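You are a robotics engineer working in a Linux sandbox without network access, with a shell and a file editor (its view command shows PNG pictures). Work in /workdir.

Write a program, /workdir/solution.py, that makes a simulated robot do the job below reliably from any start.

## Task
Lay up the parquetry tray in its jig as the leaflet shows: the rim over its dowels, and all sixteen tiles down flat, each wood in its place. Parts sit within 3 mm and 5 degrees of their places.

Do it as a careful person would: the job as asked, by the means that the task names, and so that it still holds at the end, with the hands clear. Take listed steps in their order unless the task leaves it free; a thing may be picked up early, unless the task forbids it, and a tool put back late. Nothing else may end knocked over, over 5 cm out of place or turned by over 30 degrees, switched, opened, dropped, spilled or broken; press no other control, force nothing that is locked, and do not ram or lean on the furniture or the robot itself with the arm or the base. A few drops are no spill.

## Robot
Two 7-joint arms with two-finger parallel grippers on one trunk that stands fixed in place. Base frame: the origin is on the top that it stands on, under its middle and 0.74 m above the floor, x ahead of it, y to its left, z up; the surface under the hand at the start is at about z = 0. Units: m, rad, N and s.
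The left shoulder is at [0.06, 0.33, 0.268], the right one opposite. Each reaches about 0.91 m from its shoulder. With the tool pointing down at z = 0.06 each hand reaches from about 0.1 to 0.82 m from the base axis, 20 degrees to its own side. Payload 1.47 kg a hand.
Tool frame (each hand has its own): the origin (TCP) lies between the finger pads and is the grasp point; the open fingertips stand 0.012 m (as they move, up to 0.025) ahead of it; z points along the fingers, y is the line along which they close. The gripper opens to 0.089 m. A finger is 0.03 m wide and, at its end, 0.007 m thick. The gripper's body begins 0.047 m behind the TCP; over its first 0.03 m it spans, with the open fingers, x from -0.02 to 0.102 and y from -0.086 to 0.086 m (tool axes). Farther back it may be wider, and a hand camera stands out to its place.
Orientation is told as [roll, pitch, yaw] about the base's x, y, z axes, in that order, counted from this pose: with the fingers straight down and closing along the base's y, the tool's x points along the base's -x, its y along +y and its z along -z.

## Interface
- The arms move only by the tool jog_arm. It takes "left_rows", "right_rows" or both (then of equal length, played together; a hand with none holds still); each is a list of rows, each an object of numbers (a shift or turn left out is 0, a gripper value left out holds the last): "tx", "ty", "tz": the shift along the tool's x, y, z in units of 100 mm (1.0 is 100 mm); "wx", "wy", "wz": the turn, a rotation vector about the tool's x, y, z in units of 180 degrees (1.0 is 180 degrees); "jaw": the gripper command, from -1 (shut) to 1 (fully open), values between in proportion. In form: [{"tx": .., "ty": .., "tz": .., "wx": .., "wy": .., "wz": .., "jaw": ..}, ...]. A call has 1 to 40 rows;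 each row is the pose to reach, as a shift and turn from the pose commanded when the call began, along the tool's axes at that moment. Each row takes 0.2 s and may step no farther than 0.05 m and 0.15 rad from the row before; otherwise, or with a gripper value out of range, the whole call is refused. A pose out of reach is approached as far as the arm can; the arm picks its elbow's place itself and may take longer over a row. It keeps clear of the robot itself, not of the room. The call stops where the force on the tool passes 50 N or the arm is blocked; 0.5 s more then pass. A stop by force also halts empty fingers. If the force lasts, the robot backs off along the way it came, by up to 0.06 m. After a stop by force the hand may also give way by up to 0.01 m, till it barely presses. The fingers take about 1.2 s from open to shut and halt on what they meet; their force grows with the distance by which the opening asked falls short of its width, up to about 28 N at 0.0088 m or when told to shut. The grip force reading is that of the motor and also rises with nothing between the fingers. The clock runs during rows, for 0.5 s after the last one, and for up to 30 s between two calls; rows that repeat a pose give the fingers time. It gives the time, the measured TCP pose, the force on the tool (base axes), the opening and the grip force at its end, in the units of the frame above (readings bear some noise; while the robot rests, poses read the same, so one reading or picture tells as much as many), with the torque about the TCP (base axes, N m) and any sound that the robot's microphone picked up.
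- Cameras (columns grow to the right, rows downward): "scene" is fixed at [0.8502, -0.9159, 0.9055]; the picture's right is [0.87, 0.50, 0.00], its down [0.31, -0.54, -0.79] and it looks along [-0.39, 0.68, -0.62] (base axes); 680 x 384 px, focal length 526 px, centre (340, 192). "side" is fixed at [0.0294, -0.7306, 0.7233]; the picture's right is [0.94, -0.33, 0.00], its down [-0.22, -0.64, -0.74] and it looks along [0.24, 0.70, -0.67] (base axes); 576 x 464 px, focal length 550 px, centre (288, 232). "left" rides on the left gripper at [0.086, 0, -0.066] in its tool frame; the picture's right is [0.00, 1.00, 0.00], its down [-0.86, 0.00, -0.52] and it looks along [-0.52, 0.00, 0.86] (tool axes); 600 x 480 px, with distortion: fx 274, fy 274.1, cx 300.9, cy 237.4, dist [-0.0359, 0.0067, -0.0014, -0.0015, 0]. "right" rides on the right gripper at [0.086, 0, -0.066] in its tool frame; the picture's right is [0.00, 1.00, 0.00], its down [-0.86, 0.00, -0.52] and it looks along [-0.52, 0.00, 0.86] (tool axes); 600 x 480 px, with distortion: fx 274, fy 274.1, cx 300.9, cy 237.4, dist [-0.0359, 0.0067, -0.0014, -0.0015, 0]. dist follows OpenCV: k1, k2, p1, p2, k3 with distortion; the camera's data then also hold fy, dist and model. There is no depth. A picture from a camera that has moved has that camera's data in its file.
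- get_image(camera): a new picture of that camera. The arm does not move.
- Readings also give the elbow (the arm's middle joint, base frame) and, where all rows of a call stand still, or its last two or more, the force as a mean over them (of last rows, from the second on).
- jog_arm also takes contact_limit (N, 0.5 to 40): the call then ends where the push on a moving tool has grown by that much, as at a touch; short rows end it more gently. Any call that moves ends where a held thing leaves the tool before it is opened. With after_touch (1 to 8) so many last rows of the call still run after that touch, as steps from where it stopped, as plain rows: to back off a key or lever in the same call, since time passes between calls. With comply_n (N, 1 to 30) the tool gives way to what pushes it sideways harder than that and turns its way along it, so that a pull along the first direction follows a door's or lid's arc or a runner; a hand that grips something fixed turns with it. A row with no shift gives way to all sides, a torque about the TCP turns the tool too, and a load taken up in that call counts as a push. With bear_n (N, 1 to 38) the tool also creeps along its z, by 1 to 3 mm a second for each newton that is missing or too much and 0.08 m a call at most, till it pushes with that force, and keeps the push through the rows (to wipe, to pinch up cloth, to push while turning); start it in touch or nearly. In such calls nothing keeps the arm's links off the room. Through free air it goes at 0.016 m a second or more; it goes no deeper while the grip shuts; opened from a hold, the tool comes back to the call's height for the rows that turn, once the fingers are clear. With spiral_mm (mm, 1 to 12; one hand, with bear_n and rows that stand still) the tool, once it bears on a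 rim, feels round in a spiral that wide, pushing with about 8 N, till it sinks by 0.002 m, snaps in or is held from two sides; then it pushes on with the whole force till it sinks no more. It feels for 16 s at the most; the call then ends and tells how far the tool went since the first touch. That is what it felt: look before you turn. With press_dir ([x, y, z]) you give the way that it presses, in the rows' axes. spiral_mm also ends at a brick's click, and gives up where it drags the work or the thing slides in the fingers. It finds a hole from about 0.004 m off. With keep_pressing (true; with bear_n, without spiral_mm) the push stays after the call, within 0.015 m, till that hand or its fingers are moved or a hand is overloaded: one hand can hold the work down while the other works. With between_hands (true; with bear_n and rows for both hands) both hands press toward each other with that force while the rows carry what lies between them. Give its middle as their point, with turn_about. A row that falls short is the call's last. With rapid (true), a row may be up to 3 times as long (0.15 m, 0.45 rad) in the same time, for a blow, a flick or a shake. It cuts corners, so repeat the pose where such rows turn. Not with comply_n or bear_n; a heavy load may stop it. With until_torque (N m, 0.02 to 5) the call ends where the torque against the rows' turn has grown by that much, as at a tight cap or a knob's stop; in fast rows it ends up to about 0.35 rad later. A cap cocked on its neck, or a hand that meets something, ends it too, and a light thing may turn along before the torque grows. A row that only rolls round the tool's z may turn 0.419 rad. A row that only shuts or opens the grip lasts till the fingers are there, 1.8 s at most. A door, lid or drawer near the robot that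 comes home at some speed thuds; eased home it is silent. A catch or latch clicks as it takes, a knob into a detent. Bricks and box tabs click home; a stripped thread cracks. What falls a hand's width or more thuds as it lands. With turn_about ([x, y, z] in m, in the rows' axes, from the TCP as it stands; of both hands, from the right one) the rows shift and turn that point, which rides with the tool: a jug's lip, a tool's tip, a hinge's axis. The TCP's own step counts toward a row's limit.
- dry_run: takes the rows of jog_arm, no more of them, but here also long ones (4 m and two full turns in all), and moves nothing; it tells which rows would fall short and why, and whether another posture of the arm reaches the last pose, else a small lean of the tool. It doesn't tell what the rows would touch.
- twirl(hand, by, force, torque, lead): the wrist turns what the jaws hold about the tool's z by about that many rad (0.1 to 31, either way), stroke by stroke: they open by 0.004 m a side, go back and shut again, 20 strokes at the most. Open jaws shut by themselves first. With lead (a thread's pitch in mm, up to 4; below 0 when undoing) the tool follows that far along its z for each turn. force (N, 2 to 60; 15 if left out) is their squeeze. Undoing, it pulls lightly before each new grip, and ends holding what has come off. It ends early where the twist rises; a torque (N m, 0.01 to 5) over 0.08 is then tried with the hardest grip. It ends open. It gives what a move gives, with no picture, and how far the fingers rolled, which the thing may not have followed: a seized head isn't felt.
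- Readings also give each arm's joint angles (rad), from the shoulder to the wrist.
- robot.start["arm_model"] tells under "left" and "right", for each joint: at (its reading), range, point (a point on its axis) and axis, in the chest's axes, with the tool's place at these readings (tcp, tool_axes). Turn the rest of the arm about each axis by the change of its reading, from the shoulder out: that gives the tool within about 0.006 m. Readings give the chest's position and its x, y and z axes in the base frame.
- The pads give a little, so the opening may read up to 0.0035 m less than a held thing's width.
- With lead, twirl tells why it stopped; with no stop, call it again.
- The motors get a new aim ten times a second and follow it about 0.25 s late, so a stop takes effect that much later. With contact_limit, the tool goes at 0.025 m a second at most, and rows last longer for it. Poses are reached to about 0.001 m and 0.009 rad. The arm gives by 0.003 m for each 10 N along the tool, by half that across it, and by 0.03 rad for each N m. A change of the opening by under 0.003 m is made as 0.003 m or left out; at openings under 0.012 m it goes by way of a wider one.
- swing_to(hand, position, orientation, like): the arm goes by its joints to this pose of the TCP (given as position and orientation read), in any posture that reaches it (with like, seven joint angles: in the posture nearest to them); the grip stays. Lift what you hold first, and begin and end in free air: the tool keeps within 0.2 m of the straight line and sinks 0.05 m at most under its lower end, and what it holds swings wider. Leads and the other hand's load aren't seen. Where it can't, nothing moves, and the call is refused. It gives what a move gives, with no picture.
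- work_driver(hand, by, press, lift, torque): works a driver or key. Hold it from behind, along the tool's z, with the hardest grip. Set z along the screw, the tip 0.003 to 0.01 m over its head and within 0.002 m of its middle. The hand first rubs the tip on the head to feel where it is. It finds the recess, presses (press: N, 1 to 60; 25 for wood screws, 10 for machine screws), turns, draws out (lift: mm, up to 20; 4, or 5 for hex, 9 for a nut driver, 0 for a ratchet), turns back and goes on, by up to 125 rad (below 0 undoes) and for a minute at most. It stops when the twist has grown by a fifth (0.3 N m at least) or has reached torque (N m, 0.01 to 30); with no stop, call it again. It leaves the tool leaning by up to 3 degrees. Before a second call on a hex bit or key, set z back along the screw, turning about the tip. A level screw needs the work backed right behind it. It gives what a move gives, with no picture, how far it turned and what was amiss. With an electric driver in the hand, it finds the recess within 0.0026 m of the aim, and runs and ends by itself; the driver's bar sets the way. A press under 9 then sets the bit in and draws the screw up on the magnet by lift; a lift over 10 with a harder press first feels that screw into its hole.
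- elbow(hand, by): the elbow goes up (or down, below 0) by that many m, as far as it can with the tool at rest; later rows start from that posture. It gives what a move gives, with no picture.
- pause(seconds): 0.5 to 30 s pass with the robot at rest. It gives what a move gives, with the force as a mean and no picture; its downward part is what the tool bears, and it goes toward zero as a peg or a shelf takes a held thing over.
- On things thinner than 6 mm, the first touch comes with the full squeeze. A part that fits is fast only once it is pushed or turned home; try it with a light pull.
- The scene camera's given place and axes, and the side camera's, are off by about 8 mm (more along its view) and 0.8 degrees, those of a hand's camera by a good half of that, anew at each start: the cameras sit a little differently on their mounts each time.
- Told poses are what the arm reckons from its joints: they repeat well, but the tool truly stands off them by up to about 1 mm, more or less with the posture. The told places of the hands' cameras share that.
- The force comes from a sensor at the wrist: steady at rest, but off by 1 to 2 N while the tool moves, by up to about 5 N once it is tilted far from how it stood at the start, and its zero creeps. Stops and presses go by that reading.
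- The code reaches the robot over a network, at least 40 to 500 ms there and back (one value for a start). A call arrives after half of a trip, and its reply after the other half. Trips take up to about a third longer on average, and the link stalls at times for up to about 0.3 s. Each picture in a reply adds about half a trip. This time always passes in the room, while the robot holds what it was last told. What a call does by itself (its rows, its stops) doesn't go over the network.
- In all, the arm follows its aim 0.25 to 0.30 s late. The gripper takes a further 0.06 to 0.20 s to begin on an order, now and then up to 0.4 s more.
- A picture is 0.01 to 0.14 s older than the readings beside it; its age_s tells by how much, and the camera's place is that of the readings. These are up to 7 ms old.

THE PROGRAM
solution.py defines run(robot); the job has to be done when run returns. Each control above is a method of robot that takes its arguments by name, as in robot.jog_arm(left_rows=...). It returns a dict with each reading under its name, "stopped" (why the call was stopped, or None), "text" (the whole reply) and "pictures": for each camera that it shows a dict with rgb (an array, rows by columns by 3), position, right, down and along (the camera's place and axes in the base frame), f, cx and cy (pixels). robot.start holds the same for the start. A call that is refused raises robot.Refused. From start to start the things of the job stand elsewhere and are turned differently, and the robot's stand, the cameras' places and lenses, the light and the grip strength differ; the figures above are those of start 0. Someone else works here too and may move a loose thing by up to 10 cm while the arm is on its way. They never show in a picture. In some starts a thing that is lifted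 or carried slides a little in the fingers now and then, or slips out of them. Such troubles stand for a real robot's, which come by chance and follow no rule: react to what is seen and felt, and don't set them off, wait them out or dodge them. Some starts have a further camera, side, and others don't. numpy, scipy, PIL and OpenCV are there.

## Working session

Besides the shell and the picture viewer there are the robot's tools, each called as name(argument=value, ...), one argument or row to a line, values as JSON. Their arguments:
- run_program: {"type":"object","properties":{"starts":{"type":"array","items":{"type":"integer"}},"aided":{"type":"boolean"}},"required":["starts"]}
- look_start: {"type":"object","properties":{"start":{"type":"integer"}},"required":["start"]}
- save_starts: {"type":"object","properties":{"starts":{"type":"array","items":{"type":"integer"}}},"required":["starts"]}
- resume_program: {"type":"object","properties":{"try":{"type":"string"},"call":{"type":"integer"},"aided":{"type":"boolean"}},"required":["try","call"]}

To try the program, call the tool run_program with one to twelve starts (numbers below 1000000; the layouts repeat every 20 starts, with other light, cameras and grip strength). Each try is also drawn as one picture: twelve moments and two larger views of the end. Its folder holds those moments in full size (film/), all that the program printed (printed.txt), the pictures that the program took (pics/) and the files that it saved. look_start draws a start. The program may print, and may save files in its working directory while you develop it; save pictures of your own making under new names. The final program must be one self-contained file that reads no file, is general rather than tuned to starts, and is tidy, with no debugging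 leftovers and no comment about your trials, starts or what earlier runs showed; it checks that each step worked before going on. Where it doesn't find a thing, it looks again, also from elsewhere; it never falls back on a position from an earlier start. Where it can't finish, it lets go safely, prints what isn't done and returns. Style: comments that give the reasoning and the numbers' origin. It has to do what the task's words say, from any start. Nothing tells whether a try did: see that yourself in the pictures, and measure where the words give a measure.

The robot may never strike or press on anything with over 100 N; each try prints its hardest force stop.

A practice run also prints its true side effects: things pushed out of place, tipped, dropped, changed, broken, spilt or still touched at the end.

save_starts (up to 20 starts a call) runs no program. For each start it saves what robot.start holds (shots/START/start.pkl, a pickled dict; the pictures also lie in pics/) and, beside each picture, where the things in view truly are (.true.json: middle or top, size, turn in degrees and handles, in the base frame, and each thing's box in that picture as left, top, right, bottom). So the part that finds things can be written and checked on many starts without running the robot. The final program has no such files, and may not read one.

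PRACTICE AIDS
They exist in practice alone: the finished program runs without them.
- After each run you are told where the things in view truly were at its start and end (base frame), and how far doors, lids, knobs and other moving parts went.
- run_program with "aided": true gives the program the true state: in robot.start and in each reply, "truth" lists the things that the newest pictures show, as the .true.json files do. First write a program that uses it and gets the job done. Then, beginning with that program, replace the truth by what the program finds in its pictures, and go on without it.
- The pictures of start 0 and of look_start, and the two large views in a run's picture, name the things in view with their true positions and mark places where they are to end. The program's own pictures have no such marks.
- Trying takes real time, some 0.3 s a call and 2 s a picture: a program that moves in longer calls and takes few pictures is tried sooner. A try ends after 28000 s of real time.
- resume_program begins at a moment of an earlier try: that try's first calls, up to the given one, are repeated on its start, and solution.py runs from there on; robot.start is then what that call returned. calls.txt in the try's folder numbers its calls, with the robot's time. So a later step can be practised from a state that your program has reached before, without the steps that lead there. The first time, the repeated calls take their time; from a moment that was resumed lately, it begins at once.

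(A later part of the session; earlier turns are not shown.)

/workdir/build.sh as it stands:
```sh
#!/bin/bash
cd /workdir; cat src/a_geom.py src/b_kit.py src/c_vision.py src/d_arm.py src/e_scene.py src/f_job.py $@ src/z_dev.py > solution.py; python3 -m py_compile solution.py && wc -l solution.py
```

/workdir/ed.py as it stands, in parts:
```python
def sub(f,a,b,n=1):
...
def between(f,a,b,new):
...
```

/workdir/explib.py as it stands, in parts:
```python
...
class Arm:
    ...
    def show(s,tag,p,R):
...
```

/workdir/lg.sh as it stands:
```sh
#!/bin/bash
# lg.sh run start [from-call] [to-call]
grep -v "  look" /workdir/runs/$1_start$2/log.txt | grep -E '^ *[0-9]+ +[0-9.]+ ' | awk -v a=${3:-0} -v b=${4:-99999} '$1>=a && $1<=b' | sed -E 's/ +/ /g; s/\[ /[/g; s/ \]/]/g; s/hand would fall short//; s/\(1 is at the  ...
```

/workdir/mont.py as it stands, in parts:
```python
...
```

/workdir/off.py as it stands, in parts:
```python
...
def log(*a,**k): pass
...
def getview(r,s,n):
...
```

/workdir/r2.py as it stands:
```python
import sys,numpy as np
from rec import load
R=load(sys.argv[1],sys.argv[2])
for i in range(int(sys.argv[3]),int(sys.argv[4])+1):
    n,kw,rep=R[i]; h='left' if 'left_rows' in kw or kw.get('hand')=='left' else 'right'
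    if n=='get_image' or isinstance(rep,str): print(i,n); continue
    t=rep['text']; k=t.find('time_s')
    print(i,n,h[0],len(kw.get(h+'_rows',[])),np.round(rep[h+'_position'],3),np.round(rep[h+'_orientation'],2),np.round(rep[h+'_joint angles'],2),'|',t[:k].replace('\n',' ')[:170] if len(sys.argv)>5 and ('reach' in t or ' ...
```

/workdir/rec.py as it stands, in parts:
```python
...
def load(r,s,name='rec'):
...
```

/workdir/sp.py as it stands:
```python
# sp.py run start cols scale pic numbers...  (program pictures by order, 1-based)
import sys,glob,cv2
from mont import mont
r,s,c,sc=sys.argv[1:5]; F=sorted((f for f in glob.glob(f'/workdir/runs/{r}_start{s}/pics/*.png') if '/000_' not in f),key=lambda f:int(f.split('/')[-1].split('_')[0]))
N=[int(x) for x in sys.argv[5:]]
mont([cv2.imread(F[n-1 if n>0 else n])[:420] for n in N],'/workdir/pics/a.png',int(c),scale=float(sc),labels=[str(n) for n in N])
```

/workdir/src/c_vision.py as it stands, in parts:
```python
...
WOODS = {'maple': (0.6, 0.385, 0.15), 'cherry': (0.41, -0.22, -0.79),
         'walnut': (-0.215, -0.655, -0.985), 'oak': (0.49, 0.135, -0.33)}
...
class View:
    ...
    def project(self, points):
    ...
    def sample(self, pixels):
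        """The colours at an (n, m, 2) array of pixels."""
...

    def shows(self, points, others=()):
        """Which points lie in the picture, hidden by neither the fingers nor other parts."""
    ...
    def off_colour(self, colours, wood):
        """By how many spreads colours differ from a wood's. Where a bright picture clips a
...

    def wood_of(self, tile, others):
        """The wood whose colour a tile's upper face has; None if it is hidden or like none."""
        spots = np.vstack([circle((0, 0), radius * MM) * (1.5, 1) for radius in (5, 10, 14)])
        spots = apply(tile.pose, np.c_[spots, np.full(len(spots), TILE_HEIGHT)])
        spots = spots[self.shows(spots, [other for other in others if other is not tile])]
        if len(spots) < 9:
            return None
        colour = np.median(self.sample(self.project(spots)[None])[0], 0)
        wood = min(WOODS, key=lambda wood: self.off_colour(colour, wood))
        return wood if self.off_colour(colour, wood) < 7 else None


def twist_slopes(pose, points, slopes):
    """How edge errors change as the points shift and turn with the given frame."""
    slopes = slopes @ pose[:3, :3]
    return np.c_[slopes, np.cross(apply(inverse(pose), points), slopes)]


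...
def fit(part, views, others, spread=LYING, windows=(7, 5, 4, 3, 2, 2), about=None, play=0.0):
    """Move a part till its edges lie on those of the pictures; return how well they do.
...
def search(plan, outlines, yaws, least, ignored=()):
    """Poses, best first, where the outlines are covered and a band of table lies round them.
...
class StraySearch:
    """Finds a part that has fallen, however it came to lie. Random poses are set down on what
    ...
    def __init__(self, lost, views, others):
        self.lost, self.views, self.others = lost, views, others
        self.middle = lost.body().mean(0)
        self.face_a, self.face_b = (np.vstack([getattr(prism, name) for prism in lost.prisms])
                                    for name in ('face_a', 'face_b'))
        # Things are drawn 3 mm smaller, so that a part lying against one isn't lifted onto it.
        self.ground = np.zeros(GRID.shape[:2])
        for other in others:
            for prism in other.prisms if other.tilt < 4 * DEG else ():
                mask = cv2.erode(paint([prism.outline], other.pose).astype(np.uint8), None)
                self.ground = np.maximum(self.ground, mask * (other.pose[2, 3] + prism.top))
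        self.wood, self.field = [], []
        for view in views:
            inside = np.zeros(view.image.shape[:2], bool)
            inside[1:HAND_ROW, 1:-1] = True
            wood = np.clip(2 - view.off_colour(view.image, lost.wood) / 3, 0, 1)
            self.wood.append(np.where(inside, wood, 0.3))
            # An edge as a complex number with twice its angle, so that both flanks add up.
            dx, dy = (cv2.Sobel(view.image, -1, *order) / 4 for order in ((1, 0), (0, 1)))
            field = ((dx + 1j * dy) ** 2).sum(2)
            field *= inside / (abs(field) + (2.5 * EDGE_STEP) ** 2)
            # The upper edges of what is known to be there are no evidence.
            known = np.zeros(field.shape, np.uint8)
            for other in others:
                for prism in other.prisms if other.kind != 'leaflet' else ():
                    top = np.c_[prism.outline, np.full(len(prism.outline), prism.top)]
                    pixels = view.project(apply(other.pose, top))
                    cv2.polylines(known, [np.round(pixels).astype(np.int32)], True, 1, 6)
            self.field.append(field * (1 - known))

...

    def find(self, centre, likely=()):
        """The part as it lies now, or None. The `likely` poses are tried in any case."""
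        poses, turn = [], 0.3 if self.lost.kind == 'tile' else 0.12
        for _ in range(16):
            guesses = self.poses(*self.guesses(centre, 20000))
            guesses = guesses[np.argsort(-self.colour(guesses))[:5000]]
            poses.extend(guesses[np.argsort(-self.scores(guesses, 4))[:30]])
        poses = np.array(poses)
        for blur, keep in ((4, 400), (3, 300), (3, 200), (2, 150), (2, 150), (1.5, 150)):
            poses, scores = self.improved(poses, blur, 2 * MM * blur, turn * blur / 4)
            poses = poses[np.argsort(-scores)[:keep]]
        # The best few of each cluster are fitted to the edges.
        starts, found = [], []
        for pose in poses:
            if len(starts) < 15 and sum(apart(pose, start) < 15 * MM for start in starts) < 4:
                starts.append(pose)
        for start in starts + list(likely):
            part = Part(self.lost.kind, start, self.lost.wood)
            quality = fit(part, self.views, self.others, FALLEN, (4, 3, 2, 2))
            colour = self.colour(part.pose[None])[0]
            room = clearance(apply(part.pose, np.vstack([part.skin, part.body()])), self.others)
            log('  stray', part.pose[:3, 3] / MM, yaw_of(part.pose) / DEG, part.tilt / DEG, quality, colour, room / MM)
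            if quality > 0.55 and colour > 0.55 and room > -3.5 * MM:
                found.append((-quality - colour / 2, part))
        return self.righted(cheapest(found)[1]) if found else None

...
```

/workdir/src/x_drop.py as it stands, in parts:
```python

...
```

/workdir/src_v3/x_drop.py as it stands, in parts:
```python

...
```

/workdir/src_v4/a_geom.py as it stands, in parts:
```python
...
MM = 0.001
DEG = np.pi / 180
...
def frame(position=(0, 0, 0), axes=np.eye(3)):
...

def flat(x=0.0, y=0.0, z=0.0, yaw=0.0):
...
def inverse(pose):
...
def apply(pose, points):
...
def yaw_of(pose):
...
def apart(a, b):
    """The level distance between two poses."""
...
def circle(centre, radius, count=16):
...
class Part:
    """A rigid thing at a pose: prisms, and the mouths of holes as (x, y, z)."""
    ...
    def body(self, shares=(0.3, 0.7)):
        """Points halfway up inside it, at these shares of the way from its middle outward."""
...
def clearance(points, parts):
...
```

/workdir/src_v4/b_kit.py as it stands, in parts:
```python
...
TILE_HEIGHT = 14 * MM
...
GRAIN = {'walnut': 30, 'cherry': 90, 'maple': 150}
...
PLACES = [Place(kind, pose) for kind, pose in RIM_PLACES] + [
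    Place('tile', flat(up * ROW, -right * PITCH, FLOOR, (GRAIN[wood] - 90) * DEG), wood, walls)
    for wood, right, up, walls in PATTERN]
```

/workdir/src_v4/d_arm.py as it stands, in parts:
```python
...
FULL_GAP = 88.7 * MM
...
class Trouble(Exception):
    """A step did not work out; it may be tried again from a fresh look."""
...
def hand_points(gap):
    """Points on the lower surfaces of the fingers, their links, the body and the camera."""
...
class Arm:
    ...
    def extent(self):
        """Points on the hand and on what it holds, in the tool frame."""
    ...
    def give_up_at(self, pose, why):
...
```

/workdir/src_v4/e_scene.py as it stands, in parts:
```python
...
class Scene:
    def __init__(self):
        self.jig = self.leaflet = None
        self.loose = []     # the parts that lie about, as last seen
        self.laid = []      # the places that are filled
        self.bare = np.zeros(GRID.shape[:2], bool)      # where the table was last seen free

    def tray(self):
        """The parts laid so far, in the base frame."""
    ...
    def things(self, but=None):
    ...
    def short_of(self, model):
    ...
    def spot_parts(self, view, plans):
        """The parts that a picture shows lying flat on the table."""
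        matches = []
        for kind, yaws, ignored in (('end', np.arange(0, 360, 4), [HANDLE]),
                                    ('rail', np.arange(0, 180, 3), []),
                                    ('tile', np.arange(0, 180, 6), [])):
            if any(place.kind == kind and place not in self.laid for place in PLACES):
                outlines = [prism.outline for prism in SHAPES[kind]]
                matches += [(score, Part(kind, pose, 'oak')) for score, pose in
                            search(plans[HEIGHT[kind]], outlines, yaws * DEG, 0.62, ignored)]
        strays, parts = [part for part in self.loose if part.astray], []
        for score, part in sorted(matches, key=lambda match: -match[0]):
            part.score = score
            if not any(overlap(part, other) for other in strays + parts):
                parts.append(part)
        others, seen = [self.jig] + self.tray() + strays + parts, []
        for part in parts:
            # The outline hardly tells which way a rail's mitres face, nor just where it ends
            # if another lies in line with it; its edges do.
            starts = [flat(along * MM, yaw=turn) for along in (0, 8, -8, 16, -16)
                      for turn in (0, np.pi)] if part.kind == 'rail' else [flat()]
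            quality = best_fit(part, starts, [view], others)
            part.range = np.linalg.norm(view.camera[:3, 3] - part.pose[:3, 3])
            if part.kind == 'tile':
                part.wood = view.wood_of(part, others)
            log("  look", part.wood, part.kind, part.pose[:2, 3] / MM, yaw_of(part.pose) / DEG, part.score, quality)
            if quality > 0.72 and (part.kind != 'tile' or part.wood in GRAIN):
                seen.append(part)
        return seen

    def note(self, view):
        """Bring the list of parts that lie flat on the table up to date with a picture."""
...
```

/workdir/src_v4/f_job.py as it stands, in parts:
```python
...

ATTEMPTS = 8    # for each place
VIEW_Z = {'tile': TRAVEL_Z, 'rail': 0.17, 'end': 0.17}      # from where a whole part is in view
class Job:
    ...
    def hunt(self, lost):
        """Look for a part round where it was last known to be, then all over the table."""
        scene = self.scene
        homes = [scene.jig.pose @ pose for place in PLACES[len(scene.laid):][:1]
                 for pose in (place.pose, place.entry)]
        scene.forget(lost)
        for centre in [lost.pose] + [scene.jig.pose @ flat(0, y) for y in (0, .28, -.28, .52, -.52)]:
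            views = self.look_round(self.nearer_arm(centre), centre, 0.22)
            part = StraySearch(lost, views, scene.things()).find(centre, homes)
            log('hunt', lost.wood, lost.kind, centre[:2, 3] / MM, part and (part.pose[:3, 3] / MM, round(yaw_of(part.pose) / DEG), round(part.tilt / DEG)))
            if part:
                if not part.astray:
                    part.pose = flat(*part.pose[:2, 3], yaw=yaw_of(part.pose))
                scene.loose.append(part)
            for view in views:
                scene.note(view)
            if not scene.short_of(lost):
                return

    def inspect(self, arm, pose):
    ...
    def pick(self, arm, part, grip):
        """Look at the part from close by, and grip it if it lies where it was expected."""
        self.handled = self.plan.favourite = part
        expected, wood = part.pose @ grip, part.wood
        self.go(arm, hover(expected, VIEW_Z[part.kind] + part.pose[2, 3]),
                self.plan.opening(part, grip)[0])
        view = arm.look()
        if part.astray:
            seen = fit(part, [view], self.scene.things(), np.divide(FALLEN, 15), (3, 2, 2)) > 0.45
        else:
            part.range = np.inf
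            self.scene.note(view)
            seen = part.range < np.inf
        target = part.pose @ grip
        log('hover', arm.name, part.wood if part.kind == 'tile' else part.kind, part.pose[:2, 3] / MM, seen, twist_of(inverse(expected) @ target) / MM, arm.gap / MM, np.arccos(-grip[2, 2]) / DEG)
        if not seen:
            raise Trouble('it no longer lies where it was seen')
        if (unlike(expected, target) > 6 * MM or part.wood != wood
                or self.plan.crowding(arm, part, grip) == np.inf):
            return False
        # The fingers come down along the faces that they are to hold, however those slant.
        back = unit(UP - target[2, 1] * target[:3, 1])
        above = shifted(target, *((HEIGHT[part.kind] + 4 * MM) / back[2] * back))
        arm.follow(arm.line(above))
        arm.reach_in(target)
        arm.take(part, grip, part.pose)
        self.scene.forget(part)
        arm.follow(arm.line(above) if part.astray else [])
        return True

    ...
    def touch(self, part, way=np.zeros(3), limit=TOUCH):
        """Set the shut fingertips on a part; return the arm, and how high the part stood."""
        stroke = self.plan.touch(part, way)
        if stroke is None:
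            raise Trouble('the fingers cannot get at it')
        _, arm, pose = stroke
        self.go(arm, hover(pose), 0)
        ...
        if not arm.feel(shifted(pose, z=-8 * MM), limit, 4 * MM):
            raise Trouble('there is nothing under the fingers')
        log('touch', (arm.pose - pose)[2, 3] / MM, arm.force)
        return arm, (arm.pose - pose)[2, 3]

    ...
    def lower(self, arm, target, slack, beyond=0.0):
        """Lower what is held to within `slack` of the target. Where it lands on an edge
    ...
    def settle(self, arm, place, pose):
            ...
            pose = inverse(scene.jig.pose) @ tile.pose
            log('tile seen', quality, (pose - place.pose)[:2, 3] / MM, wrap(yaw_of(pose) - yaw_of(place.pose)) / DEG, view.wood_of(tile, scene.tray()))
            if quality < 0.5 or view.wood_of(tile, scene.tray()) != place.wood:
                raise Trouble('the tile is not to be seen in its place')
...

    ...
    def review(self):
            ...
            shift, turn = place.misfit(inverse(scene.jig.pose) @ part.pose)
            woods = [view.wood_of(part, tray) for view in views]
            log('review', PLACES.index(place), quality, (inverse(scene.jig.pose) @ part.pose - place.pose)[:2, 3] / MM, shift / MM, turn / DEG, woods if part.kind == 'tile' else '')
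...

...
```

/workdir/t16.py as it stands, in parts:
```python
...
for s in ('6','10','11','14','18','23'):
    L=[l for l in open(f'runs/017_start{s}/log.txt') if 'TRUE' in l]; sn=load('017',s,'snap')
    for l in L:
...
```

```bash
cd /workdir && python3 - <<'E'
from ed import *
between('c_vision.py','''    def wood_of(self''','''def twist_slopes''','''    def woods_of(self, tile, others):
        """The wood whose colour a tile's upper face has, then any that comes about as near;
        none if the face is hidden or like no wood."""
        spots = np.vstack([circle((0, 0), radius * MM) * (1.5, 1) for radius in (5, 10, 14)])
        spots = apply(tile.pose, np.c_[spots, np.full(len(spots), TILE_HEIGHT)])
        spots = spots[self.shows(spots, [other for other in others if other is not tile])]
        if len(spots) < 9:
            return []
        colour = np.median(self.sample(self.project(spots)[None])[0], 0)
        ranks = sorted((self.off_colour(colour, wood), wood) for wood in WOODS)
        return [wood for off, wood in ranks if off < min(ranks[0][0] + 1, 7)]


''')
sub('e_scene.py',"part.wood = view.wood_of(part, others)","part.wood = next((wood for wood in view.woods_of(part, others) if wood in GRAIN), None)")
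sub('e_scene.py',"if quality > 0.72 and (part.kind != 'tile' or part.wood in GRAIN):","if quality > 0.72 and part.wood:")
sub('f_job.py',"/ DEG, view.wood_of(tile, scene.tray()))","/ DEG, *view.woods_of(tile, scene.tray()))")
sub('f_job.py',"view.wood_of(tile, scene.tray()) != place.wood:","place.wood not in view.woods_of(tile, scene.tray()):")
sub('f_job.py',"woods = [view.wood_of(part, tray) for view in views]","woods = [wood for view in views for wood in view.woods_of(part, tray)]")
E
./build.sh; ls runs/018_start41; ./lg.sh 018 41 495 681 | grep -v stray | head -40; ./lg.sh 018 44 405 445
```

```text
2000 solution.py
calls.txt
film
film.png
log.txt
pics
printed.txt
rec.pkl
snap.pkl
solution.py
 497 769.6 gripped 42.80 [0. 0.1 0.7]
 500 774.0 PIC 91
 500 774.0 in hand 0.70 False [0.51 0.05 -0.88]
 502 777.2 down False [-0.02 0.41 -0.41] [0. 0.2 0.4]
 503 778.9 close True 0.00 2.50 [1.3 0.3 0.3]
 504 780.3 close True 0.00 0.26 [0.1 1. 0.4]
 508 783.9 PIC 92
 508 783.9 tile seen 0.82 [-0.76 -0.78] 0.65 maple
 512 789.2 touch -0.20 [0. -0.4 1.9]
 512 789.2 == walnut tile at (22, -62) mm in the jig
 512 789.2 detour [330. 240. 0.] 35.00
 518 807.0 PIC 93
 518 807.0 hover left walnut [143.57 236.65] False [0. 0. 0. 0. 0. 0.] 56.80 35.00
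 518 807.0 TROUBLE it no longer lies where it was seen
 524 823.1 PIC 94
 527 828.0 PIC 95
 530 832.4 PIC 96
 530 832.4 hunt walnut tile [143.57 236.65] (array([144.47, 235.73, -0.22]), 41, 1)
 530 832.4 == walnut tile at (22, -62) mm in the jig
 530 832.4 detour [330. 240. 0.] 35.00
 538 857.2 PIC 97
 538 857.2 hover left walnut [144.58 235.62] False [0. 0. 0. 0. 0. 0.] 56.80 35.00
 538 857.2 TROUBLE it no longer lies where it was seen
 544 873.1 PIC 98
 547 878.0 PIC 99
 550 882.3 PIC 100
 550 882.3 hunt walnut tile [144.58 235.62] (array([144.72, 235.74, 0.36]), -139, 1)
 550 882.3 == walnut tile at (22, -62) mm in the jig
 550 882.3 detour [330. 240. 0.] 35.00
 558 905.5 PIC 101
 558 905.5 hover left walnut [145.15 235.46] False [0. 0. 0. 0. 0. 0.] 56.80 35.00
 558 905.5 TROUBLE it no longer lies where it was seen
 566 923.3 PIC 102
 569 928.2 PIC 103
 572 932.6 PIC 104
 572 932.6 hunt walnut tile [145.15 235.46] (array([144.72, 235.82, 0.23]), 41, 1)
 572 932.6 == walnut tile at (22, -62) mm in the jig
 572 932.6 detour [330. 240. 0.] 35.00
 581 957.3 PIC 105
 581 957.3 hover left walnut [144.95 235.65] False [0. 0. 0. 0. 0. 0.] 56.80 35.00
 408 659.7 PIC 74
 408 659.7 hover right maple [370.37 -240.99] True [0.11 1.05 0. 0. -0. -2.41] 58.10 0.00
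 411 664.4 gripped 42.90 [0.3 0.3 0.5]
 413 667.6 PIC 75
 413 667.6 in hand 0.97 False [-0.56 -0.38 8.7]
 415 670.7 down False [-0.46 -0.47 -0.61] [0.1 0.5 0.4]
 416 672.2 close True 0.00 0.43 [0.4 0.4 0.2]
 417 673.6 close True 0.00 0.17 [0.9 1. 0.]
 421 678.4 PIC 76
 421 678.4 tile seen 0.80 [-1.64 -2.83] 0.02 maple
 425 685.2 touch 0.10 [0.1 0.2 1.]
 425 685.2 == walnut tile at (22, -62) mm in the jig
 425 685.2 detour [330. 400. 0.] 35.00
 431 699.6 PIC 77
 431 699.6 hover left walnut [166.3 338.53] False [0. 0. 0. 0. 0. 0.] 57.60 35.00
 431 699.6 TROUBLE it no longer lies where it was seen
 436 713.4 PIC 78
 439 718.5 PIC 79
 442 723.5 PIC 80
 442 723.5 stray [165.92 339.28 0.01] -134.06 0.53 0.98 1.00 119.68
 442 723.5 stray [165.92 339.28 -0.] 45.95 0.55 0.98 1.00 119.69
 442 723.5 stray [165.91 339.28 -0.01] 45.94 0.56 0.98 1.00 119.69
 442 723.5 stray [165.92 339.28 0.01] 45.94 0.53 0.98 1.00 119.69
 442 723.5 stray [332.47 -61.65 19.34] -59.78 2.52 1.00 0.34 -0.51
 442 723.5 stray [332.47 -61.65 19.34] -59.78 2.52 1.00 0.34 -0.51
 442 723.5 hunt walnut tile [166.3 338.53] (array([165.92, 339.28, 0.01]), -134, 1)
 442 723.5 == walnut tile at (22, -62) mm in the jig
 442 723.5 detour [330. 360. 0.] 35.00
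 444 731.6 PIC 81
 444 731.6 hover left walnut [165.72 339.24] False [0. 0. 0. 0. 0. 0.] 57.60 35.00
 444 731.6 TROUBLE it no longer lies where it was seen
```

```bash
cd /workdir && ./lg.sh 018 40 295 415 | grep -vE " PIC |close|gripped" | cut -c1-130 | awk '!(/stray/ && seen[$3 substr($4,1,4)]++)'
```

```text
 296 455.9 hover left cherry [464.98 -141.96] True [-1.23 1.73 0. 0. 0. 3.74] 57.00 0.00
 301 463.5 in hand 0.90 False [-1.18 -0.09 3.31]
 303 465.9 down False [-0.3 0.3 -0.71] [0.7 0.2 0.]
 310 473.5 tile seen 1.00 [-0.59 2.22] -0.21 walnut
 310 473.5 TROUBLE the tile is not to be seen in its place
 324 499.4 stray [352.49 77.51 19.3] 179.84 2.03 1.00 0.56 -1.19
 324 499.4 stray [350.62 69.55 17.] -0.14 2.51 0.28 0.37 -2.04
 324 499.4 hunt cherry tile [352.51 77.29] (array([352.49, 77.51, 19.3]), 180, 2)
 332 517.9 stray [309.62 5.79 30.27] -179.82 35.87 0.43 0.00 -1.81
 332 517.9 stray [307.43 7.03 27.34] 1.35 24.90 0.43 0.00 -0.69
 332 517.9 stray [349.85 -2.79 38.4] 30.31 102.58 0.52 0.25 -4.77
 332 517.9 stray [286.36 9.58 52.95] 139.46 65.13 0.41 0.55 -2.41
 332 517.9 stray [310.87 151.98 20.72] -0.97 5.76 0.48 0.83 -6.80
 332 517.9 stray [346.75 -3.64 42.37] -150.72 98.80 0.45 0.37 -2.04
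 332 517.9 stray [367.97 13.38 57.77] -155.44 115.25 0.34 0.51 -4.67
 332 517.9 stray [293.04 -11.49 58.33] -30.88 111.43 0.33 0.40 -4.12
 332 517.9 stray [308.53 14.08 40.33] -166.51 129.66 0.35 0.00 -3.72
 332 517.9 stray [261.81 18.64 45.05] 146.90 61.42 0.38 0.57 -8.77
 332 517.9 stray [268.44 -15.91 46.29] -1.65 24.49 0.36 0.21 -1.24
 332 517.9 hunt cherry tile [309.83 100.11] None
 340 536.2 stray [317.71 430.68 16.01] -120.72 5.92 0.56 0.64 0.86
 340 536.2 stray [318.72 430.41 17.5] -121.39 4.62 0.57 0.61 2.71
 340 536.2 stray [353.5 75.85 18.29] -1.55 0.78 1.00 0.22 -6.23
 340 536.2 hunt cherry tile [310.11 380.11] (array([317.71, 430.68, 16.01]), -121, 6)
 340 536.2 == cherry tile at (43, -25) mm in the jig
 343 545.0 tile seen 1.00 [0.01 1.85] 0.01 cherry
 347 550.5 touch -0.00 [0.4 -0.3 1.8]
 347 550.5 == cherry tile at (-43, -25) mm in the jig
 347 550.5 detour [410. 440. 0.] 0.00
 350 554.4 hover left cherry [317.62 430.68] False [0. -0.14 0.01 -1.98 0.09 0.75] 57.30 0.00
 350 554.4 TROUBLE it no longer lies where it was seen
 360 572.5 stray [298.01 433.6 12.39] -120.92 17.08 0.51 0.21 -6.47
 360 572.5 stray [297.94 433.91 11.82] -121.14 20.22 0.47 0.22 -5.86
 360 572.5 stray [314.57 442. 12.77] -124.40 12.26 0.46 0.30 -3.57
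 360 572.5 stray [312.04 441.29 13.28] -120.66 21.74 0.43 0.29 -4.84
 360 572.5 stray [311.34 441.19 12.2] 59.37 21.53 0.45 0.30 -6.13
 360 572.5 stray [265.96 77.34 19.72] -1.85 2.61 0.63 0.10 -1.94
 360 572.5 hunt cherry tile [317.62 430.68] None
 368 593.1 stray [279.31 1.45 60.29] 137.11 118.45 0.32 0.52 -1.36
 368 593.1 stray [284.05 12.24 57.73] 139.53 66.76 0.40 0.47 -0.90
 368 593.1 stray [333.67 13.73 65.37] 55.35 72.04 0.31 0.40 -0.77
 368 593.1 stray [274.12 13.11 49.25] 141.42 65.56 0.40 0.53 -5.71
 368 593.1 stray [357.51 22.69 53.71] 22.78 72.96 0.35 0.46 -2.03
 368 593.1 stray [329.08 9.13 55.75] 29.22 78.36 0.40 0.31 -0.40
 368 593.1 stray [339.99 22.51 40.63] -153.12 65.70 0.35 0.00 0.54
 368 593.1 stray [347.15 -12.02 49.86] -7.78 32.07 0.31 0.12 -4.65
 368 593.1 stray [269.62 -12.98 51.9] -174.52 29.06 0.32 0.20 -0.99
 368 593.1 stray [271.98 70.03 18.65] 0.73 4.06 0.38 0.00 -1.24
 368 593.1 hunt cherry tile [309.83 100.11] None
 376 611.3 stray [319.02 430.01 18.09] 58.10 3.87 0.55 0.52 3.46
 376 611.3 stray [316.38 430.51 14.65] -119.64 7.54 0.59 0.58 -1.02
 376 611.3 stray [266.46 78.48 19.77] -1.43 1.59 0.66 0.10 -2.36
 376 611.3 hunt cherry tile [310.11 380.11] (array([316.38, 430.51, 14.65]), -120, 8)
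 376 611.3 == cherry tile at (-43, -25) mm in the jig
 376 611.3 detour [410. 440. 0.] 0.00
 378 617.5 hover left cherry [316.55 430.44] False [-0.02 0.28 -0.08 4.36 -1.86 -1.45] 57.00 0.00
 378 617.5 TROUBLE it no longer lies where it was seen
 389 637.4 stray [299.17 434.21 16.79] -126.89 33.63 0.54 0.42 -6.77
 389 637.4 stray [313.96 435.93 21.24] -113.40 30.67 0.39 0.48 -1.48
 389 637.4 hunt cherry tile [316.55 430.44] None
 397 657.6 stray [342.28 9.7 38.54] -151.21 78.05 0.46 0.28 -3.41
 397 657.6 stray [348.54 75.56 28.55] -179.19 5.96 0.66 0.52 -4.25
 397 657.6 stray [343.42 0.08 66.38] 14.33 111.63 0.36 0.46 1.00
 397 657.6 stray [371.56 18.69 62.68] -152.96 113.46 0.36 0.38 -1.60
 397 657.6 stray [272.23 70.14 19.24] 0.38 3.71 0.36 0.00 -0.29
 397 657.6 hunt cherry tile [309.83 100.11] None
 406 676.8 stray [267.73 78.8 20.61] -0.74 1.16 0.62 0.10 -2.27
 406 676.8 hunt cherry tile [310.11 380.11] (array([317.27, 430.27, 15.71]), 60, 7)
 406 676.8 == cherry tile at (-43, -25) mm in the jig
 406 676.8 detour [410. 440. 0.] 0.00
 408 683.6 hover left cherry [317.21 430.38] False [0.09 -0.12 0.05 -2.45 0.82 2.53] 57.00 0.00
 408 683.6 TROUBLE it no longer lies where it was seen
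```

```bash
cd /workdir && python3 - <<'E'
from ed import *
f='c_vision.py'
sub(f,'''            wood = np.clip(2 - view.off_colour(view.image, lost.wood) / 3, 0, 1)
''','''            offs = {wood: view.off_colour(view.image, wood) for wood in WOODS}
            wood = np.clip(2 - offs[lost.wood] / 3, 0, 1)
            wood *= np.clip(2 + np.min(list(offs.values()), 0) - offs[lost.wood], 0, 1)
''')
sub(f,'''    def find(self, centre, likely=()):
        """The part as it lies now, or None. The `likely` poses are tried in any case."""
''','''    def find(self, centre, likely, misses):
        """The part as it lies now, or None. The `likely` poses are tried in any case. Where a
        hand has missed it before, more evidence is asked for."""
''')
sub(f,'''            if quality > 0.55 and colour > 0.55 and room > -3.5 * MM:
''','''            least = 0.55 + 0.12 * sum(apart(part.pose, miss) < 10 * MM for miss in misses)
            if min(quality, colour) > least and room > -3.5 * MM:
''')
sub('e_scene.py','''        self.laid = []      # the places that are filled
''','''        self.laid = []      # the places that are filled
        self.misses = []    # the poses at which a hand did not find the part that it came for
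''')
f='f_job.py'
sub(f,"scene.things()).find(centre, homes)","scene.things()).find(centre, homes, scene.misses)")
sub(f,'''            if not scene.short_of(lost):
                return
''','''            if part or not scene.short_of(lost):
                return
''')
sub(f,'''            seen = part.range < np.inf
''','''            # A leaning hand's camera sees it too slantwise for the plan, but its edges show.
            seen = part.range < np.inf or (
                fit(part, [view], self.scene.things()) > 0.72
                and (part.kind != 'tile' or wood in view.woods_of(part, self.scene.things())))
''')
sub(f,'''            raise Trouble('it no longer lies where it was seen')
''','''            self.scene.misses.append(part.pose)
            arm.give_up_at(expected, 'it no longer lies where it was seen')
''')
sub(f,'''            raise Trouble('there is nothing under the fingers')
''','''            self.scene.misses.append(part.pose)
            raise Trouble('there is nothing under the fingers')
''')
sub(f,"ATTEMPTS = 8 ","ATTEMPTS = 10")
E
./build.sh; cat > t23.py <<'E'
from off import *
for r,s,n in (('018','41',93),('018','41',97),('018','44',77),('018','44',81)):
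    j,v=getview(r,s,n); k,p,w=j.sn['handled']; part=min(j.loose,key=lambda q:apart(q.pose,p))
    part.range=np.inf; j.note(v); q=fit(part,[v],j.things()); print(s,n,part.range,part in j.loose,q,v.woods_of(part,j.things()),(part.pose-p)[:3,3]/MM)
E
python3 t23.py; cat t10.py | head -30; ./lg.sh 018 42 455 476 | grep -v PIC; python3 r2.py 018 42 466 474;  ./lg.sh 018 55 88 102 | grep -v PIC; python3 r2.py 018 55 95 101
```

```text
2010 solution.py
41 93 inf True 0.8983050847457628 ['walnut'] [ 0.42 -0.4  -0.  ]
41 97 inf True 0.8983050847457628 ['walnut'] [-0.55  0.47 -0.  ]
44 77 inf True 0.9830508474576272 ['walnut'] [-0.59  0.61 -0.  ]
44 81 inf True 1.0 ['walnut'] [ 0.03 -0.05  0.  ]
from off import *
import off
def L(*a,**k): print(*[('%.2f' % x) if isinstance(x, (float, np.floating)) else x for x in a])
off.log=L
for r,s,ns,kind,wood,at in (('013','7',(-1,-2),'rail','oak',(0.345,-0.077,80)),('014','8',(-1,-2),'tile','walnut',(0.331,-0.163,0))):
    V=[getview(r,s,n) for n in ns]; sc=V[0][0]; views=[v for _,v in V]
    lost=Part(kind,flat(at[0],at[1],0.06,at[2]*DEG),wood); t=time.time()
    p=StraySearch(lost,views,sc.things()).find(lost.pose); print(r,s,time.time()-t,p and (p.pose[:3,3],p.pose[:3,:3]))
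    if p: globals().setdefault('ims',[]).extend(draw(v,[p],sc.things(),1) for v in views)
mont(ims,'pics/a.png',2,scale=1)
 456 871.6 pushed True 3.16 [-0.9 0.8 0.2]
 460 875.9 tile seen 1.00 [3.81 -0.41] -0.16 cherry
 465 885.2 pushed True 0.59 [-0.3 1.8 0.]
 469 889.5 tile seen 0.95 [-0.18 -1.32] -0.19 cherry
 469 889.5 == maple tile at (-22, -62) mm in the jig
 471 894.7 hover right maple [137.2 -142.41] True [-1.07 0.08 0. -0. -0. -6.2] 56.80 0.00
 473 898.0 TROUBLE the right arm fell short
466 jog_arm r 1 [ 0.327 -0.077  0.052] [-0.01  0.    2.61] [-0.14  0.02  0.89  2.62 -0.03  0.5   1.31] | 
467 jog_arm r 4 [ 0.271 -0.078  0.095] [-0.    0.    2.61] [ 0.06 -0.35  0.86  2.71  0.41  0.71  1.1 ] | 
468 elbow r 0 [ 0.271 -0.078  0.095] [0.   0.   2.61] [ 0.23 -0.3   0.68  2.71  0.3   0.68  1.19] | 
469 get_image
470 jog_arm r 17 [ 0.137 -0.142  0.095] [ 0.   0.  -1.5] [ 1.   -0.87  0.25  3.11  0.25  0.9  -0.63] | 
471 get_image
472 jog_arm r 2 [ 0.137 -0.142  0.05 ] [-0.   -0.   -1.51] [ 0.93 -0.65  0.41  3.15  0.42  0.64 -0.71] | 
473 jog_arm r 1 [ 0.137 -0.142  0.049] [-0.    0.   -1.51] [ 0.94 -0.65  0.41  3.16  0.43  0.63 -0.71] | 
474 jog_arm r 27 [ 0.18  -0.708  0.304] [-0.01  0.    1.93] [-0.69 -0.32 -0.5   2.11 -0.15  1.32  0.08] | 
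 88 177.4 rim seen 1.00 [-0.45 0.37 0.47]
 88 177.4 == oak end at (0, -146) mm in the jig
 94 190.1 hover right end [393.12 -516.08] True [-0.33 0.05 0. 0. -0. 0.85] 32.30 0.00
 97 195.1 gripped 18.00 [0.3 0.4 0.2]
 100 200.4 TROUBLE the right arm fell short
95 jog_arm r 3 [ 0.442 -0.477  0.063] [-0.   -0.   -2.62] [-0.91  0.12  0.54  2.46 -0.11  0.59 -0.81] | 
96 jog_arm r 1 [ 0.442 -0.477  0.033] [ 0.   -0.   -2.62] [-0.94  0.22  0.55  2.47 -0.24  0.5  -0.72] | 
97 jog_arm r 1 [ 0.442 -0.477  0.033] [ 0.   -0.   -2.62] [-0.94  0.22  0.55  2.47 -0.24  0.5  -0.72] | 
98 jog_arm r 13 [ 0.355 -0.11   0.094] [ 0.01 -0.01 -2.6 ] [-0.47 -0.22  1.13  2.57  0.3   0.7  -0.12] | 
99 elbow r 0 [ 0.355 -0.11   0.094] [ 0.01 -0.01 -2.59] [-0.01 -0.12  0.66  2.58  0.11  0.67  0.02] | 
100 jog_arm r 1 [ 0.356 -0.109  0.094] [ 0.   -0.02 -2.62] [-0.01 -0.11  0.66  2.57  0.11  0.69  0.04] | 
101 jog_arm r 10 [ 0.441 -0.477  0.09 ] [-0.01  0.03 -2.64] [-0.47  0.02  0.09  2.46  0.05  0.65 -0.92] | 
```

```bash
cd /workdir && python3 - <<'E'
from rec import load
import numpy as np
np.set_printoptions(precision=3,suppress=True)
R=load('018','55')
for i in (97,98,99,100):
    n,kw,rep=R[i]; print(i,n,{k:(v[-1] if k.endswith('rows') else v) for k,v in kw.items()}); print('   ',rep['text'].split('\n')[0][:300],rep['right_position'],rep['right_orientation'],rep['right_ft_force'],rep['right_ft_torque'])
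E
```

```text
97 jog_arm {'right_rows': {'tx': 0.0, 'ty': 0.0, 'tz': 0.0, 'wx': 0.0, 'wy': 0.0, 'wz': 0.0, 'jaw': -1.0}}
    time_s: 195.1 [0.4418, -0.4772, 0.0332] [0.0, -0.002, -2.618] [0.3, 0.4, 0.2] [-0.03, 0.05, -0.01]
98 jog_arm {'right_rows': {'tx': 1.135514740714272, 'ty': -3.6141365519469257, 'tz': -0.6200647049251976, 'wx': -4.4121819156289756e-08, 'wy': 0.00021220625782324926, 'wz': 0.0003899145482430749}}
    time_s: 198.3 [0.3553, -0.1103, 0.094] [0.014, -0.007, -2.595] [-0.4, -6.4, 1.2] [-0.41, 0.03, 0.55]
99 elbow {'hand': 'right', 'by': 0.4}
    time_s: 199.6 [0.3551, -0.1098, 0.094] [0.011, -0.007, -2.593] [-1.3, -5.3, 0.9] [-0.41, 0.04, 0.53]
100 jog_arm {'right_rows': {'tx': 0.046282950994049055, 'ty': 0.001756991644052408, 'tz': -0.010305527913572754, 'wx': 0.0035286118477199143, 'wy': 0.0021849861614798875, 'wz': 0.007839098282440117}}
    time_s: 200.4 [0.3564, -0.1086, 0.0944] [0.0, -0.019, -2.62] [-8.1, -8.1, 4.0] [-0.49, 0.25, 0.6]
```

```bash
cd /workdir && ./lg.sh 018 55 86 135 | grep -v stray; cat runs/018_start55/printed.txt | head; python3 - <<'E'
from off import *
j,v=getview('018','55',20); print(j.jig.pose[:3,3],j.leaflet.pose[:3,3],yaw_of(j.leaflet.pose)/DEG)
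E
python3 r2.py 018 55 100 125
```

```text
 88 177.4 PIC 21
 88 177.4 rim seen 1.00 [-0.45 0.37 0.47]
 88 177.4 == oak end at (0, -146) mm in the jig
 94 190.1 PIC 22
 94 190.1 hover right end [393.12 -516.08] True [-0.33 0.05 0. 0. -0. 0.85] 32.30 0.00
 97 195.1 gripped 18.00 [0.3 0.4 0.2]
 100 200.4 TROUBLE the right arm fell short
 103 203.9 PIC 23
 103 203.9 in hand 0.21 True [-0.36 0.39 -47.78]
 103 203.9 SLID 0.89 [-7.2 16.62 135.62]
 113 221.4 PIC 24
 115 224.7 PIC 25
 117 228.0 PIC 26
 117 228.0 hunt oak end [393.12 -516.08] (array([394.29, -515.23, -0.86]), -89, 1)
 117 228.0 == oak end at (0, -146) mm in the jig
 120 240.1 PIC 27
 120 240.1 hover right end [394.15 -515.75] True [0.15 -0.15 -0. -0. -0. -0.56] 31.60 0.00
 123 245.1 gripped 18.00 [-0.2 0.2 0.2]
 126 250.6 PIC 28
 126 250.6 in hand 0.99 False [-0.52 -0.22 -7.17]
 128 253.7 down True [-0.08 0.07 -0.12] [0.4 0.4 1.8]
 131 256.2 PIC 29
 131 256.2 rim seen 0.79 [-0.03 0.11 3.98]
 131 256.2 == maple tile at (-65, 62) mm in the jig
 133 260.5 PIC 30
 133 260.5 hover right maple [399.43 -207.41] True [8.04 2.77 -0. -0. -0. -225.31] 55.80 0.00
 135 261.8 PIC 31
 135 261.8 hover right maple [399.5 -207.28] True [0.13 0.07 0. 0. 0. -0.41] 55.80 0.00
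[ 0.31 -0.    0.  ] [ 0.55 -0.01  0.  ] 1.0231919602114958
100 jog_arm r 1 [ 0.356 -0.109  0.094] [ 0.   -0.02 -2.62] [-0.01 -0.11  0.66  2.57  0.11  0.69  0.04] | 
101 jog_arm r 10 [ 0.441 -0.477  0.09 ] [-0.01  0.03 -2.64] [-0.47  0.02  0.09  2.46  0.05  0.65 -0.92] | 
102 jog_arm r 1 [ 0.442 -0.476  0.096] [ 0.   -0.   -2.62] [-0.46  0.02  0.09  2.44 -0.01  0.68 -0.88] | 
103 get_image
104 jog_arm r 2 [ 0.451 -0.472  0.079] [-0.   -0.14 -2.61] [-0.41  0.13  0.11  2.34 -0.16  0.77 -0.72] | 
105 jog_arm r 1 [ 0.45  -0.472  0.049] [-0.   -0.14 -2.61] [-0.41  0.2   0.1   2.36 -0.19  0.69 -0.69] | 
106 jog_arm r 1 [ 0.451 -0.472  0.049] [-0.   -0.14 -2.61] [-0.41  0.2   0.1   2.35 -0.19  0.69 -0.69] | 
107 jog_arm r 2 [ 0.45  -0.472  0.095] [-0.   -0.14 -2.61] [-0.41  0.09  0.1   2.33 -0.15  0.81 -0.73] | 
108 jog_arm r 16 [ 0.06  -0.75   0.328] [ 0.   -0.    1.57] [-1.02 -0.23 -0.49  1.96 -0.11  1.38  0.09] | 
109 elbow r 0 [ 0.06  -0.75   0.328] [-0.   -0.    1.57] [-1.02 -0.23 -0.49  1.96 -0.11  1.38  0.09] | 
110 swing_to r 0 [ 0.06 -0.75  0.33] [0.   0.   1.57] [-1.64 -0.21  0.06  1.97  0.01  1.38 -0.01] | 
111 jog_arm r 12 [ 0.412 -0.481  0.221] [ 0.   -0.    0.99] [-1.27 -0.4   0.78  2.34  0.32  1.12  1.48] | 
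112 elbow r 0 [ 0.412 -0.481  0.221] [ 0.   -0.01  0.99] [-1.12 -0.36  0.65  2.35  0.25  1.1   1.54] | 
113 get_image
114 jog_arm r 13 [ 0.419 -0.531  0.159] [-0.   -0.    2.64] [-0.94 -0.11  0.42  2.36  0.06  0.88 -0.05] | 
115 get_image
116 jog_arm r 13 [ 0.372 -0.55   0.22 ] [ 0.   -0.   -2.01] [-0.82 -0.29  0.19  2.36  0.06  1.07 -1.8 ] | 
117 get_image
118 jog_arm r 13 [ 0.344 -0.478  0.17 ] [ 0.   -0.    2.62] [-1.   -0.5   0.51  2.63  0.28  0.98 -0.19] | 
119 elbow r 0 [ 0.344 -0.478  0.17 ] [ 0.   -0.    2.62] [-0.85 -0.47  0.36  2.64  0.19  0.96 -0.12] | 
120 get_image
121 jog_arm r 3 [ 0.345 -0.477  0.063] [ 0.   -0.    2.62] [-0.87 -0.18  0.42  2.77  0.13  0.54 -0.05] | 
122 jog_arm r 1 [ 0.345 -0.477  0.033] [-0.    0.01  2.62] [-0.89 -0.06  0.42  2.79  0.07  0.4  -0.01] | 
123 jog_arm r 1 [ 0.345 -0.477  0.033] [-0.    0.01  2.62] [-0.88 -0.06  0.42  2.79  0.07  0.4  -0.01] | 
124 jog_arm r 13 [ 0.26  -0.107  0.095] [0.   0.   2.62] [-0.11 -0.6   1.03  2.78  0.71  0.84  0.83] | 
125 elbow r 0 [ 0.261 -0.107  0.095] [0.   0.   2.62] [ 0.48 -0.37  0.39  2.81  0.22  0.69  1.2 ] | 
```

```bash
cd /workdir && python3 - <<'E'
from ed import *
f='d_arm.py'
between(f,'''    def extent(self):''','''    # Poses are planned''','''    def extent(self):
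        """Points on the hand and on what it holds, in the tool frame. A long part that slides
        and tips in the fingers hangs up to 30 mm lower."""
        points = [hand_points(FULL_GAP)]
        if self.held:
            load = apply(inverse(self.held.grip), self.held.part.corners)
            points += [load, load + (0, 0, 0.03 * (self.held.part.kind != 'tile'))]
        return np.vstack(points)

''')
E
sed -i 's/\.find(lost\.pose)/.find(lost.pose,(),())/' t10.py; ./build.sh; python3 t10.py 2>&1 | grep -v stray | cut -c1-200; cat > t24.py <<'E'
# replay every hunt of a run with the present StraySearch
from off import *
import re,multiprocessing as mp
def one(a):
    r,s,pics,wood,kind,c,res=a
    V=[getview(r,s,n) for n in pics]; sc=V[-1][0]; views=[v for _,v in V]
    h=sc.sn['handled']; lost=Part(kind,h[1] if h else flat(*c),wood)
    homes=[sc.jig.pose@pose for place in PLACES[len(sc.laid):][:1] for pose in (place.pose,place.entry)]
    p=StraySearch(lost,views,sc.things()).find(flat(*c),homes,())
    new=p and (p.pose[:3,3]/MM).round(0)
    same=(res is None and p is None) or (res is not None and p is not None and np.linalg.norm(res-new)<5) 
    return same,(r,s,pics,wood,kind,res,new)
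J=[]
for r in sys.argv[1:]:
  for d in sorted(glob.glob(f'runs/{r}_start*')):
    s=d.split('start')[-1]; P=[]
    for l in open(d+'/log.txt'):
        m=re.search(r'PIC (\d+)',l)
        if m: P.append(int(m[1]))
        m=re.search(r'hunt (\w+) (\w+) \[(.*?)\] (None|\(array\(\[(.*?)\])',l)
        if m: J.append((r,s,P[-3:],m[1],m[2],np.array(m[3].split(),float)*MM,None if m[4]=='None' else np.array(m[5].split(','),float).round(0)))
print(len(J))
with mp.Pool(os.cpu_count()) as pool:
    for same,x in pool.imap(one,J):
        if not same: print(*x)
E
nproc; OMP_NUM_THREADS=1 timeout 560 python3 t24.py 018
```

```text
2014 solution.py
013 7 4.033438682556152 (array([ 0.47, -0.09,  0.01]), array([[ 0.07,  0.  , -1.  ],
       [ 1.  ,  0.01,  0.07],
       [ 0.01, -1.  , -0.  ]]))
014 8 3.650477647781372 (array([ 0.33, -0.15,  0.03]), array([[-0.34, -0.93, -0.14],
       [ 0.91, -0.29, -0.3 ],
       [ 0.24, -0.23,  0.94]]))
2
59
018 40 [97, 98, 99] cherry tile None [349.  75.  27.]
018 40 [104, 105, 106] cherry tile None [317. 435.  14.]
018 40 [107, 108, 109] cherry tile None [349.  75.  28.]
018 40 [114, 115, 116] cherry tile None [317. 439.  19.]
018 40 [117, 118, 119] cherry tile None [349.  75.  28.]
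018 40 [127, 128, 129] cherry tile None [350.  75.  26.]
018 40 [130, 131, 132] cherry tile None [316. 430.  15.]
```

```bash
cd /workdir && python3 - <<'E'
from ed import *
sub('c_vision.py','''            room = clearance(apply(part.pose, np.vstack([part.skin, part.body()])), self.others)
''','''            solid = np.vstack([part.skin] + [part.body() * (1, 1, level) for level in (0, 1, 2)])
            room = clearance(apply(part.pose, solid), self.others)
''')
E
./build.sh; python3 t10.py 2>&1 | grep -v stray | cut -c1-100; OMP_NUM_THREADS=1 timeout 560 python3 t24.py 018 016; ./build.sh src/x_drop.py
```

```text
2015 solution.py
013 7 3.9736084938049316 (array([ 0.47, -0.09,  0.01]), array([[ 0.07,  0.  , -1.  ],
       [ 1.  ,  0.01,  0.07],
       [ 0.01, -1.  , -0.  ]]))
014 8 3.7830936908721924 (array([ 0.33, -0.15,  0.03]), array([[-0.34, -0.93, -0.14],
       [ 0.91, -0.29, -0.3 ],
       [ 0.24, -0.23,  0.94]]))
110
018 40 [104, 105, 106] cherry tile None [317. 435.  14.]
018 40 [114, 115, 116] cherry tile None [317. 439.  19.]
018 40 [130, 131, 132] cherry tile None [316. 430.  15.]
016 3 [88, 89, 90] walnut tile [ 332. -161.   24.] [ 329. -159.   20.]
016 3 [107, 108, 109] walnut tile [ 332. -160.   25.] [ 329. -158.   20.]
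016 3 [200, 201, 202] walnut tile [375. -85.  27.] None
2036 solution.py
```

```bash
cd /workdir && grep -n "PIC 202" -A22 runs/016_start3/log.txt | cut -c1-140 | awk '!(/stray/ && seen[$5 substr($6,1,3)]++)' | head -20; python3 sp.py 016 3 3 0.7 200 201 202
```

```text
1240: 947 2021.9 PIC 202
1241- 947 2021.9   stray [ 373.53 -202.23   42.41] -145.13 58.71 0.42 0.76 -3.38
1242- 947 2021.9   stray [ 369.66 -209.1    33.93] -138.71 59.63 0.40 0.81 -2.81
1243- 947 2021.9   stray [ 356.24 -218.98   29.68] 51.52 57.50 0.47 0.77 -4.72
1244- 947 2021.9   stray [367.36 -33.39  35.21] -60.02 16.46 0.42 0.96 -2.51
1245- 947 2021.9   stray [364.4  -32.22  40.39] 120.41 25.16 0.41 0.96 -1.77
1246- 947 2021.9   stray [369.59 -35.44  39.62] 118.62 24.01 0.42 0.96 -1.53
1247- 947 2021.9   stray [366.06 -33.02  37.17] 119.67 19.14 0.40 0.97 -1.79
1248- 947 2021.9   stray [289.67 -85.6   27.02] 118.33 15.69 0.71 0.97 -3.88
1249- 947 2021.9   stray [375.26 -43.14  40.31] 111.43 22.24 0.42 1.00 -0.56
1250- 947 2021.9   stray [289.56 -85.68  26.85] 118.11 15.32 0.66 0.97 -4.06
1251- 947 2021.9   stray [375.21 -84.92  27.41] 119.75 7.45 0.65 1.00 -3.41
1252- 947 2021.9   stray [ 377.6  -197.97   47.9 ] 35.87 59.79 0.42 0.71 -1.90
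1253- 947 2021.9   stray [374.92 -84.49  26.45] 117.98 5.03 0.56 1.00 -3.83
1254- 947 2021.9   stray [376.83 -86.21  26.44] -63.34 16.47 0.73 1.00 -4.44
1255- 947 2021.9   stray [374.9  -84.73  26.01] -62.05 4.87 0.52 1.00 -3.61
1256- 947 2021.9   stray [ 331.39 -160.44   22.86] -60.31 6.03 0.78 1.00 -6.19
1258- 947 2021.9 hunt walnut tile [ 331.01 -160.74] (array([375.21, -84.92,  27.41]), 120, 7)
1259- 947 2021.9 == walnut tile at (22, -62) mm in the jig
1260- 947 2021.9 drag [ 331.44 -161.02   21.58] [-19.13  46.19   0.  ]
```

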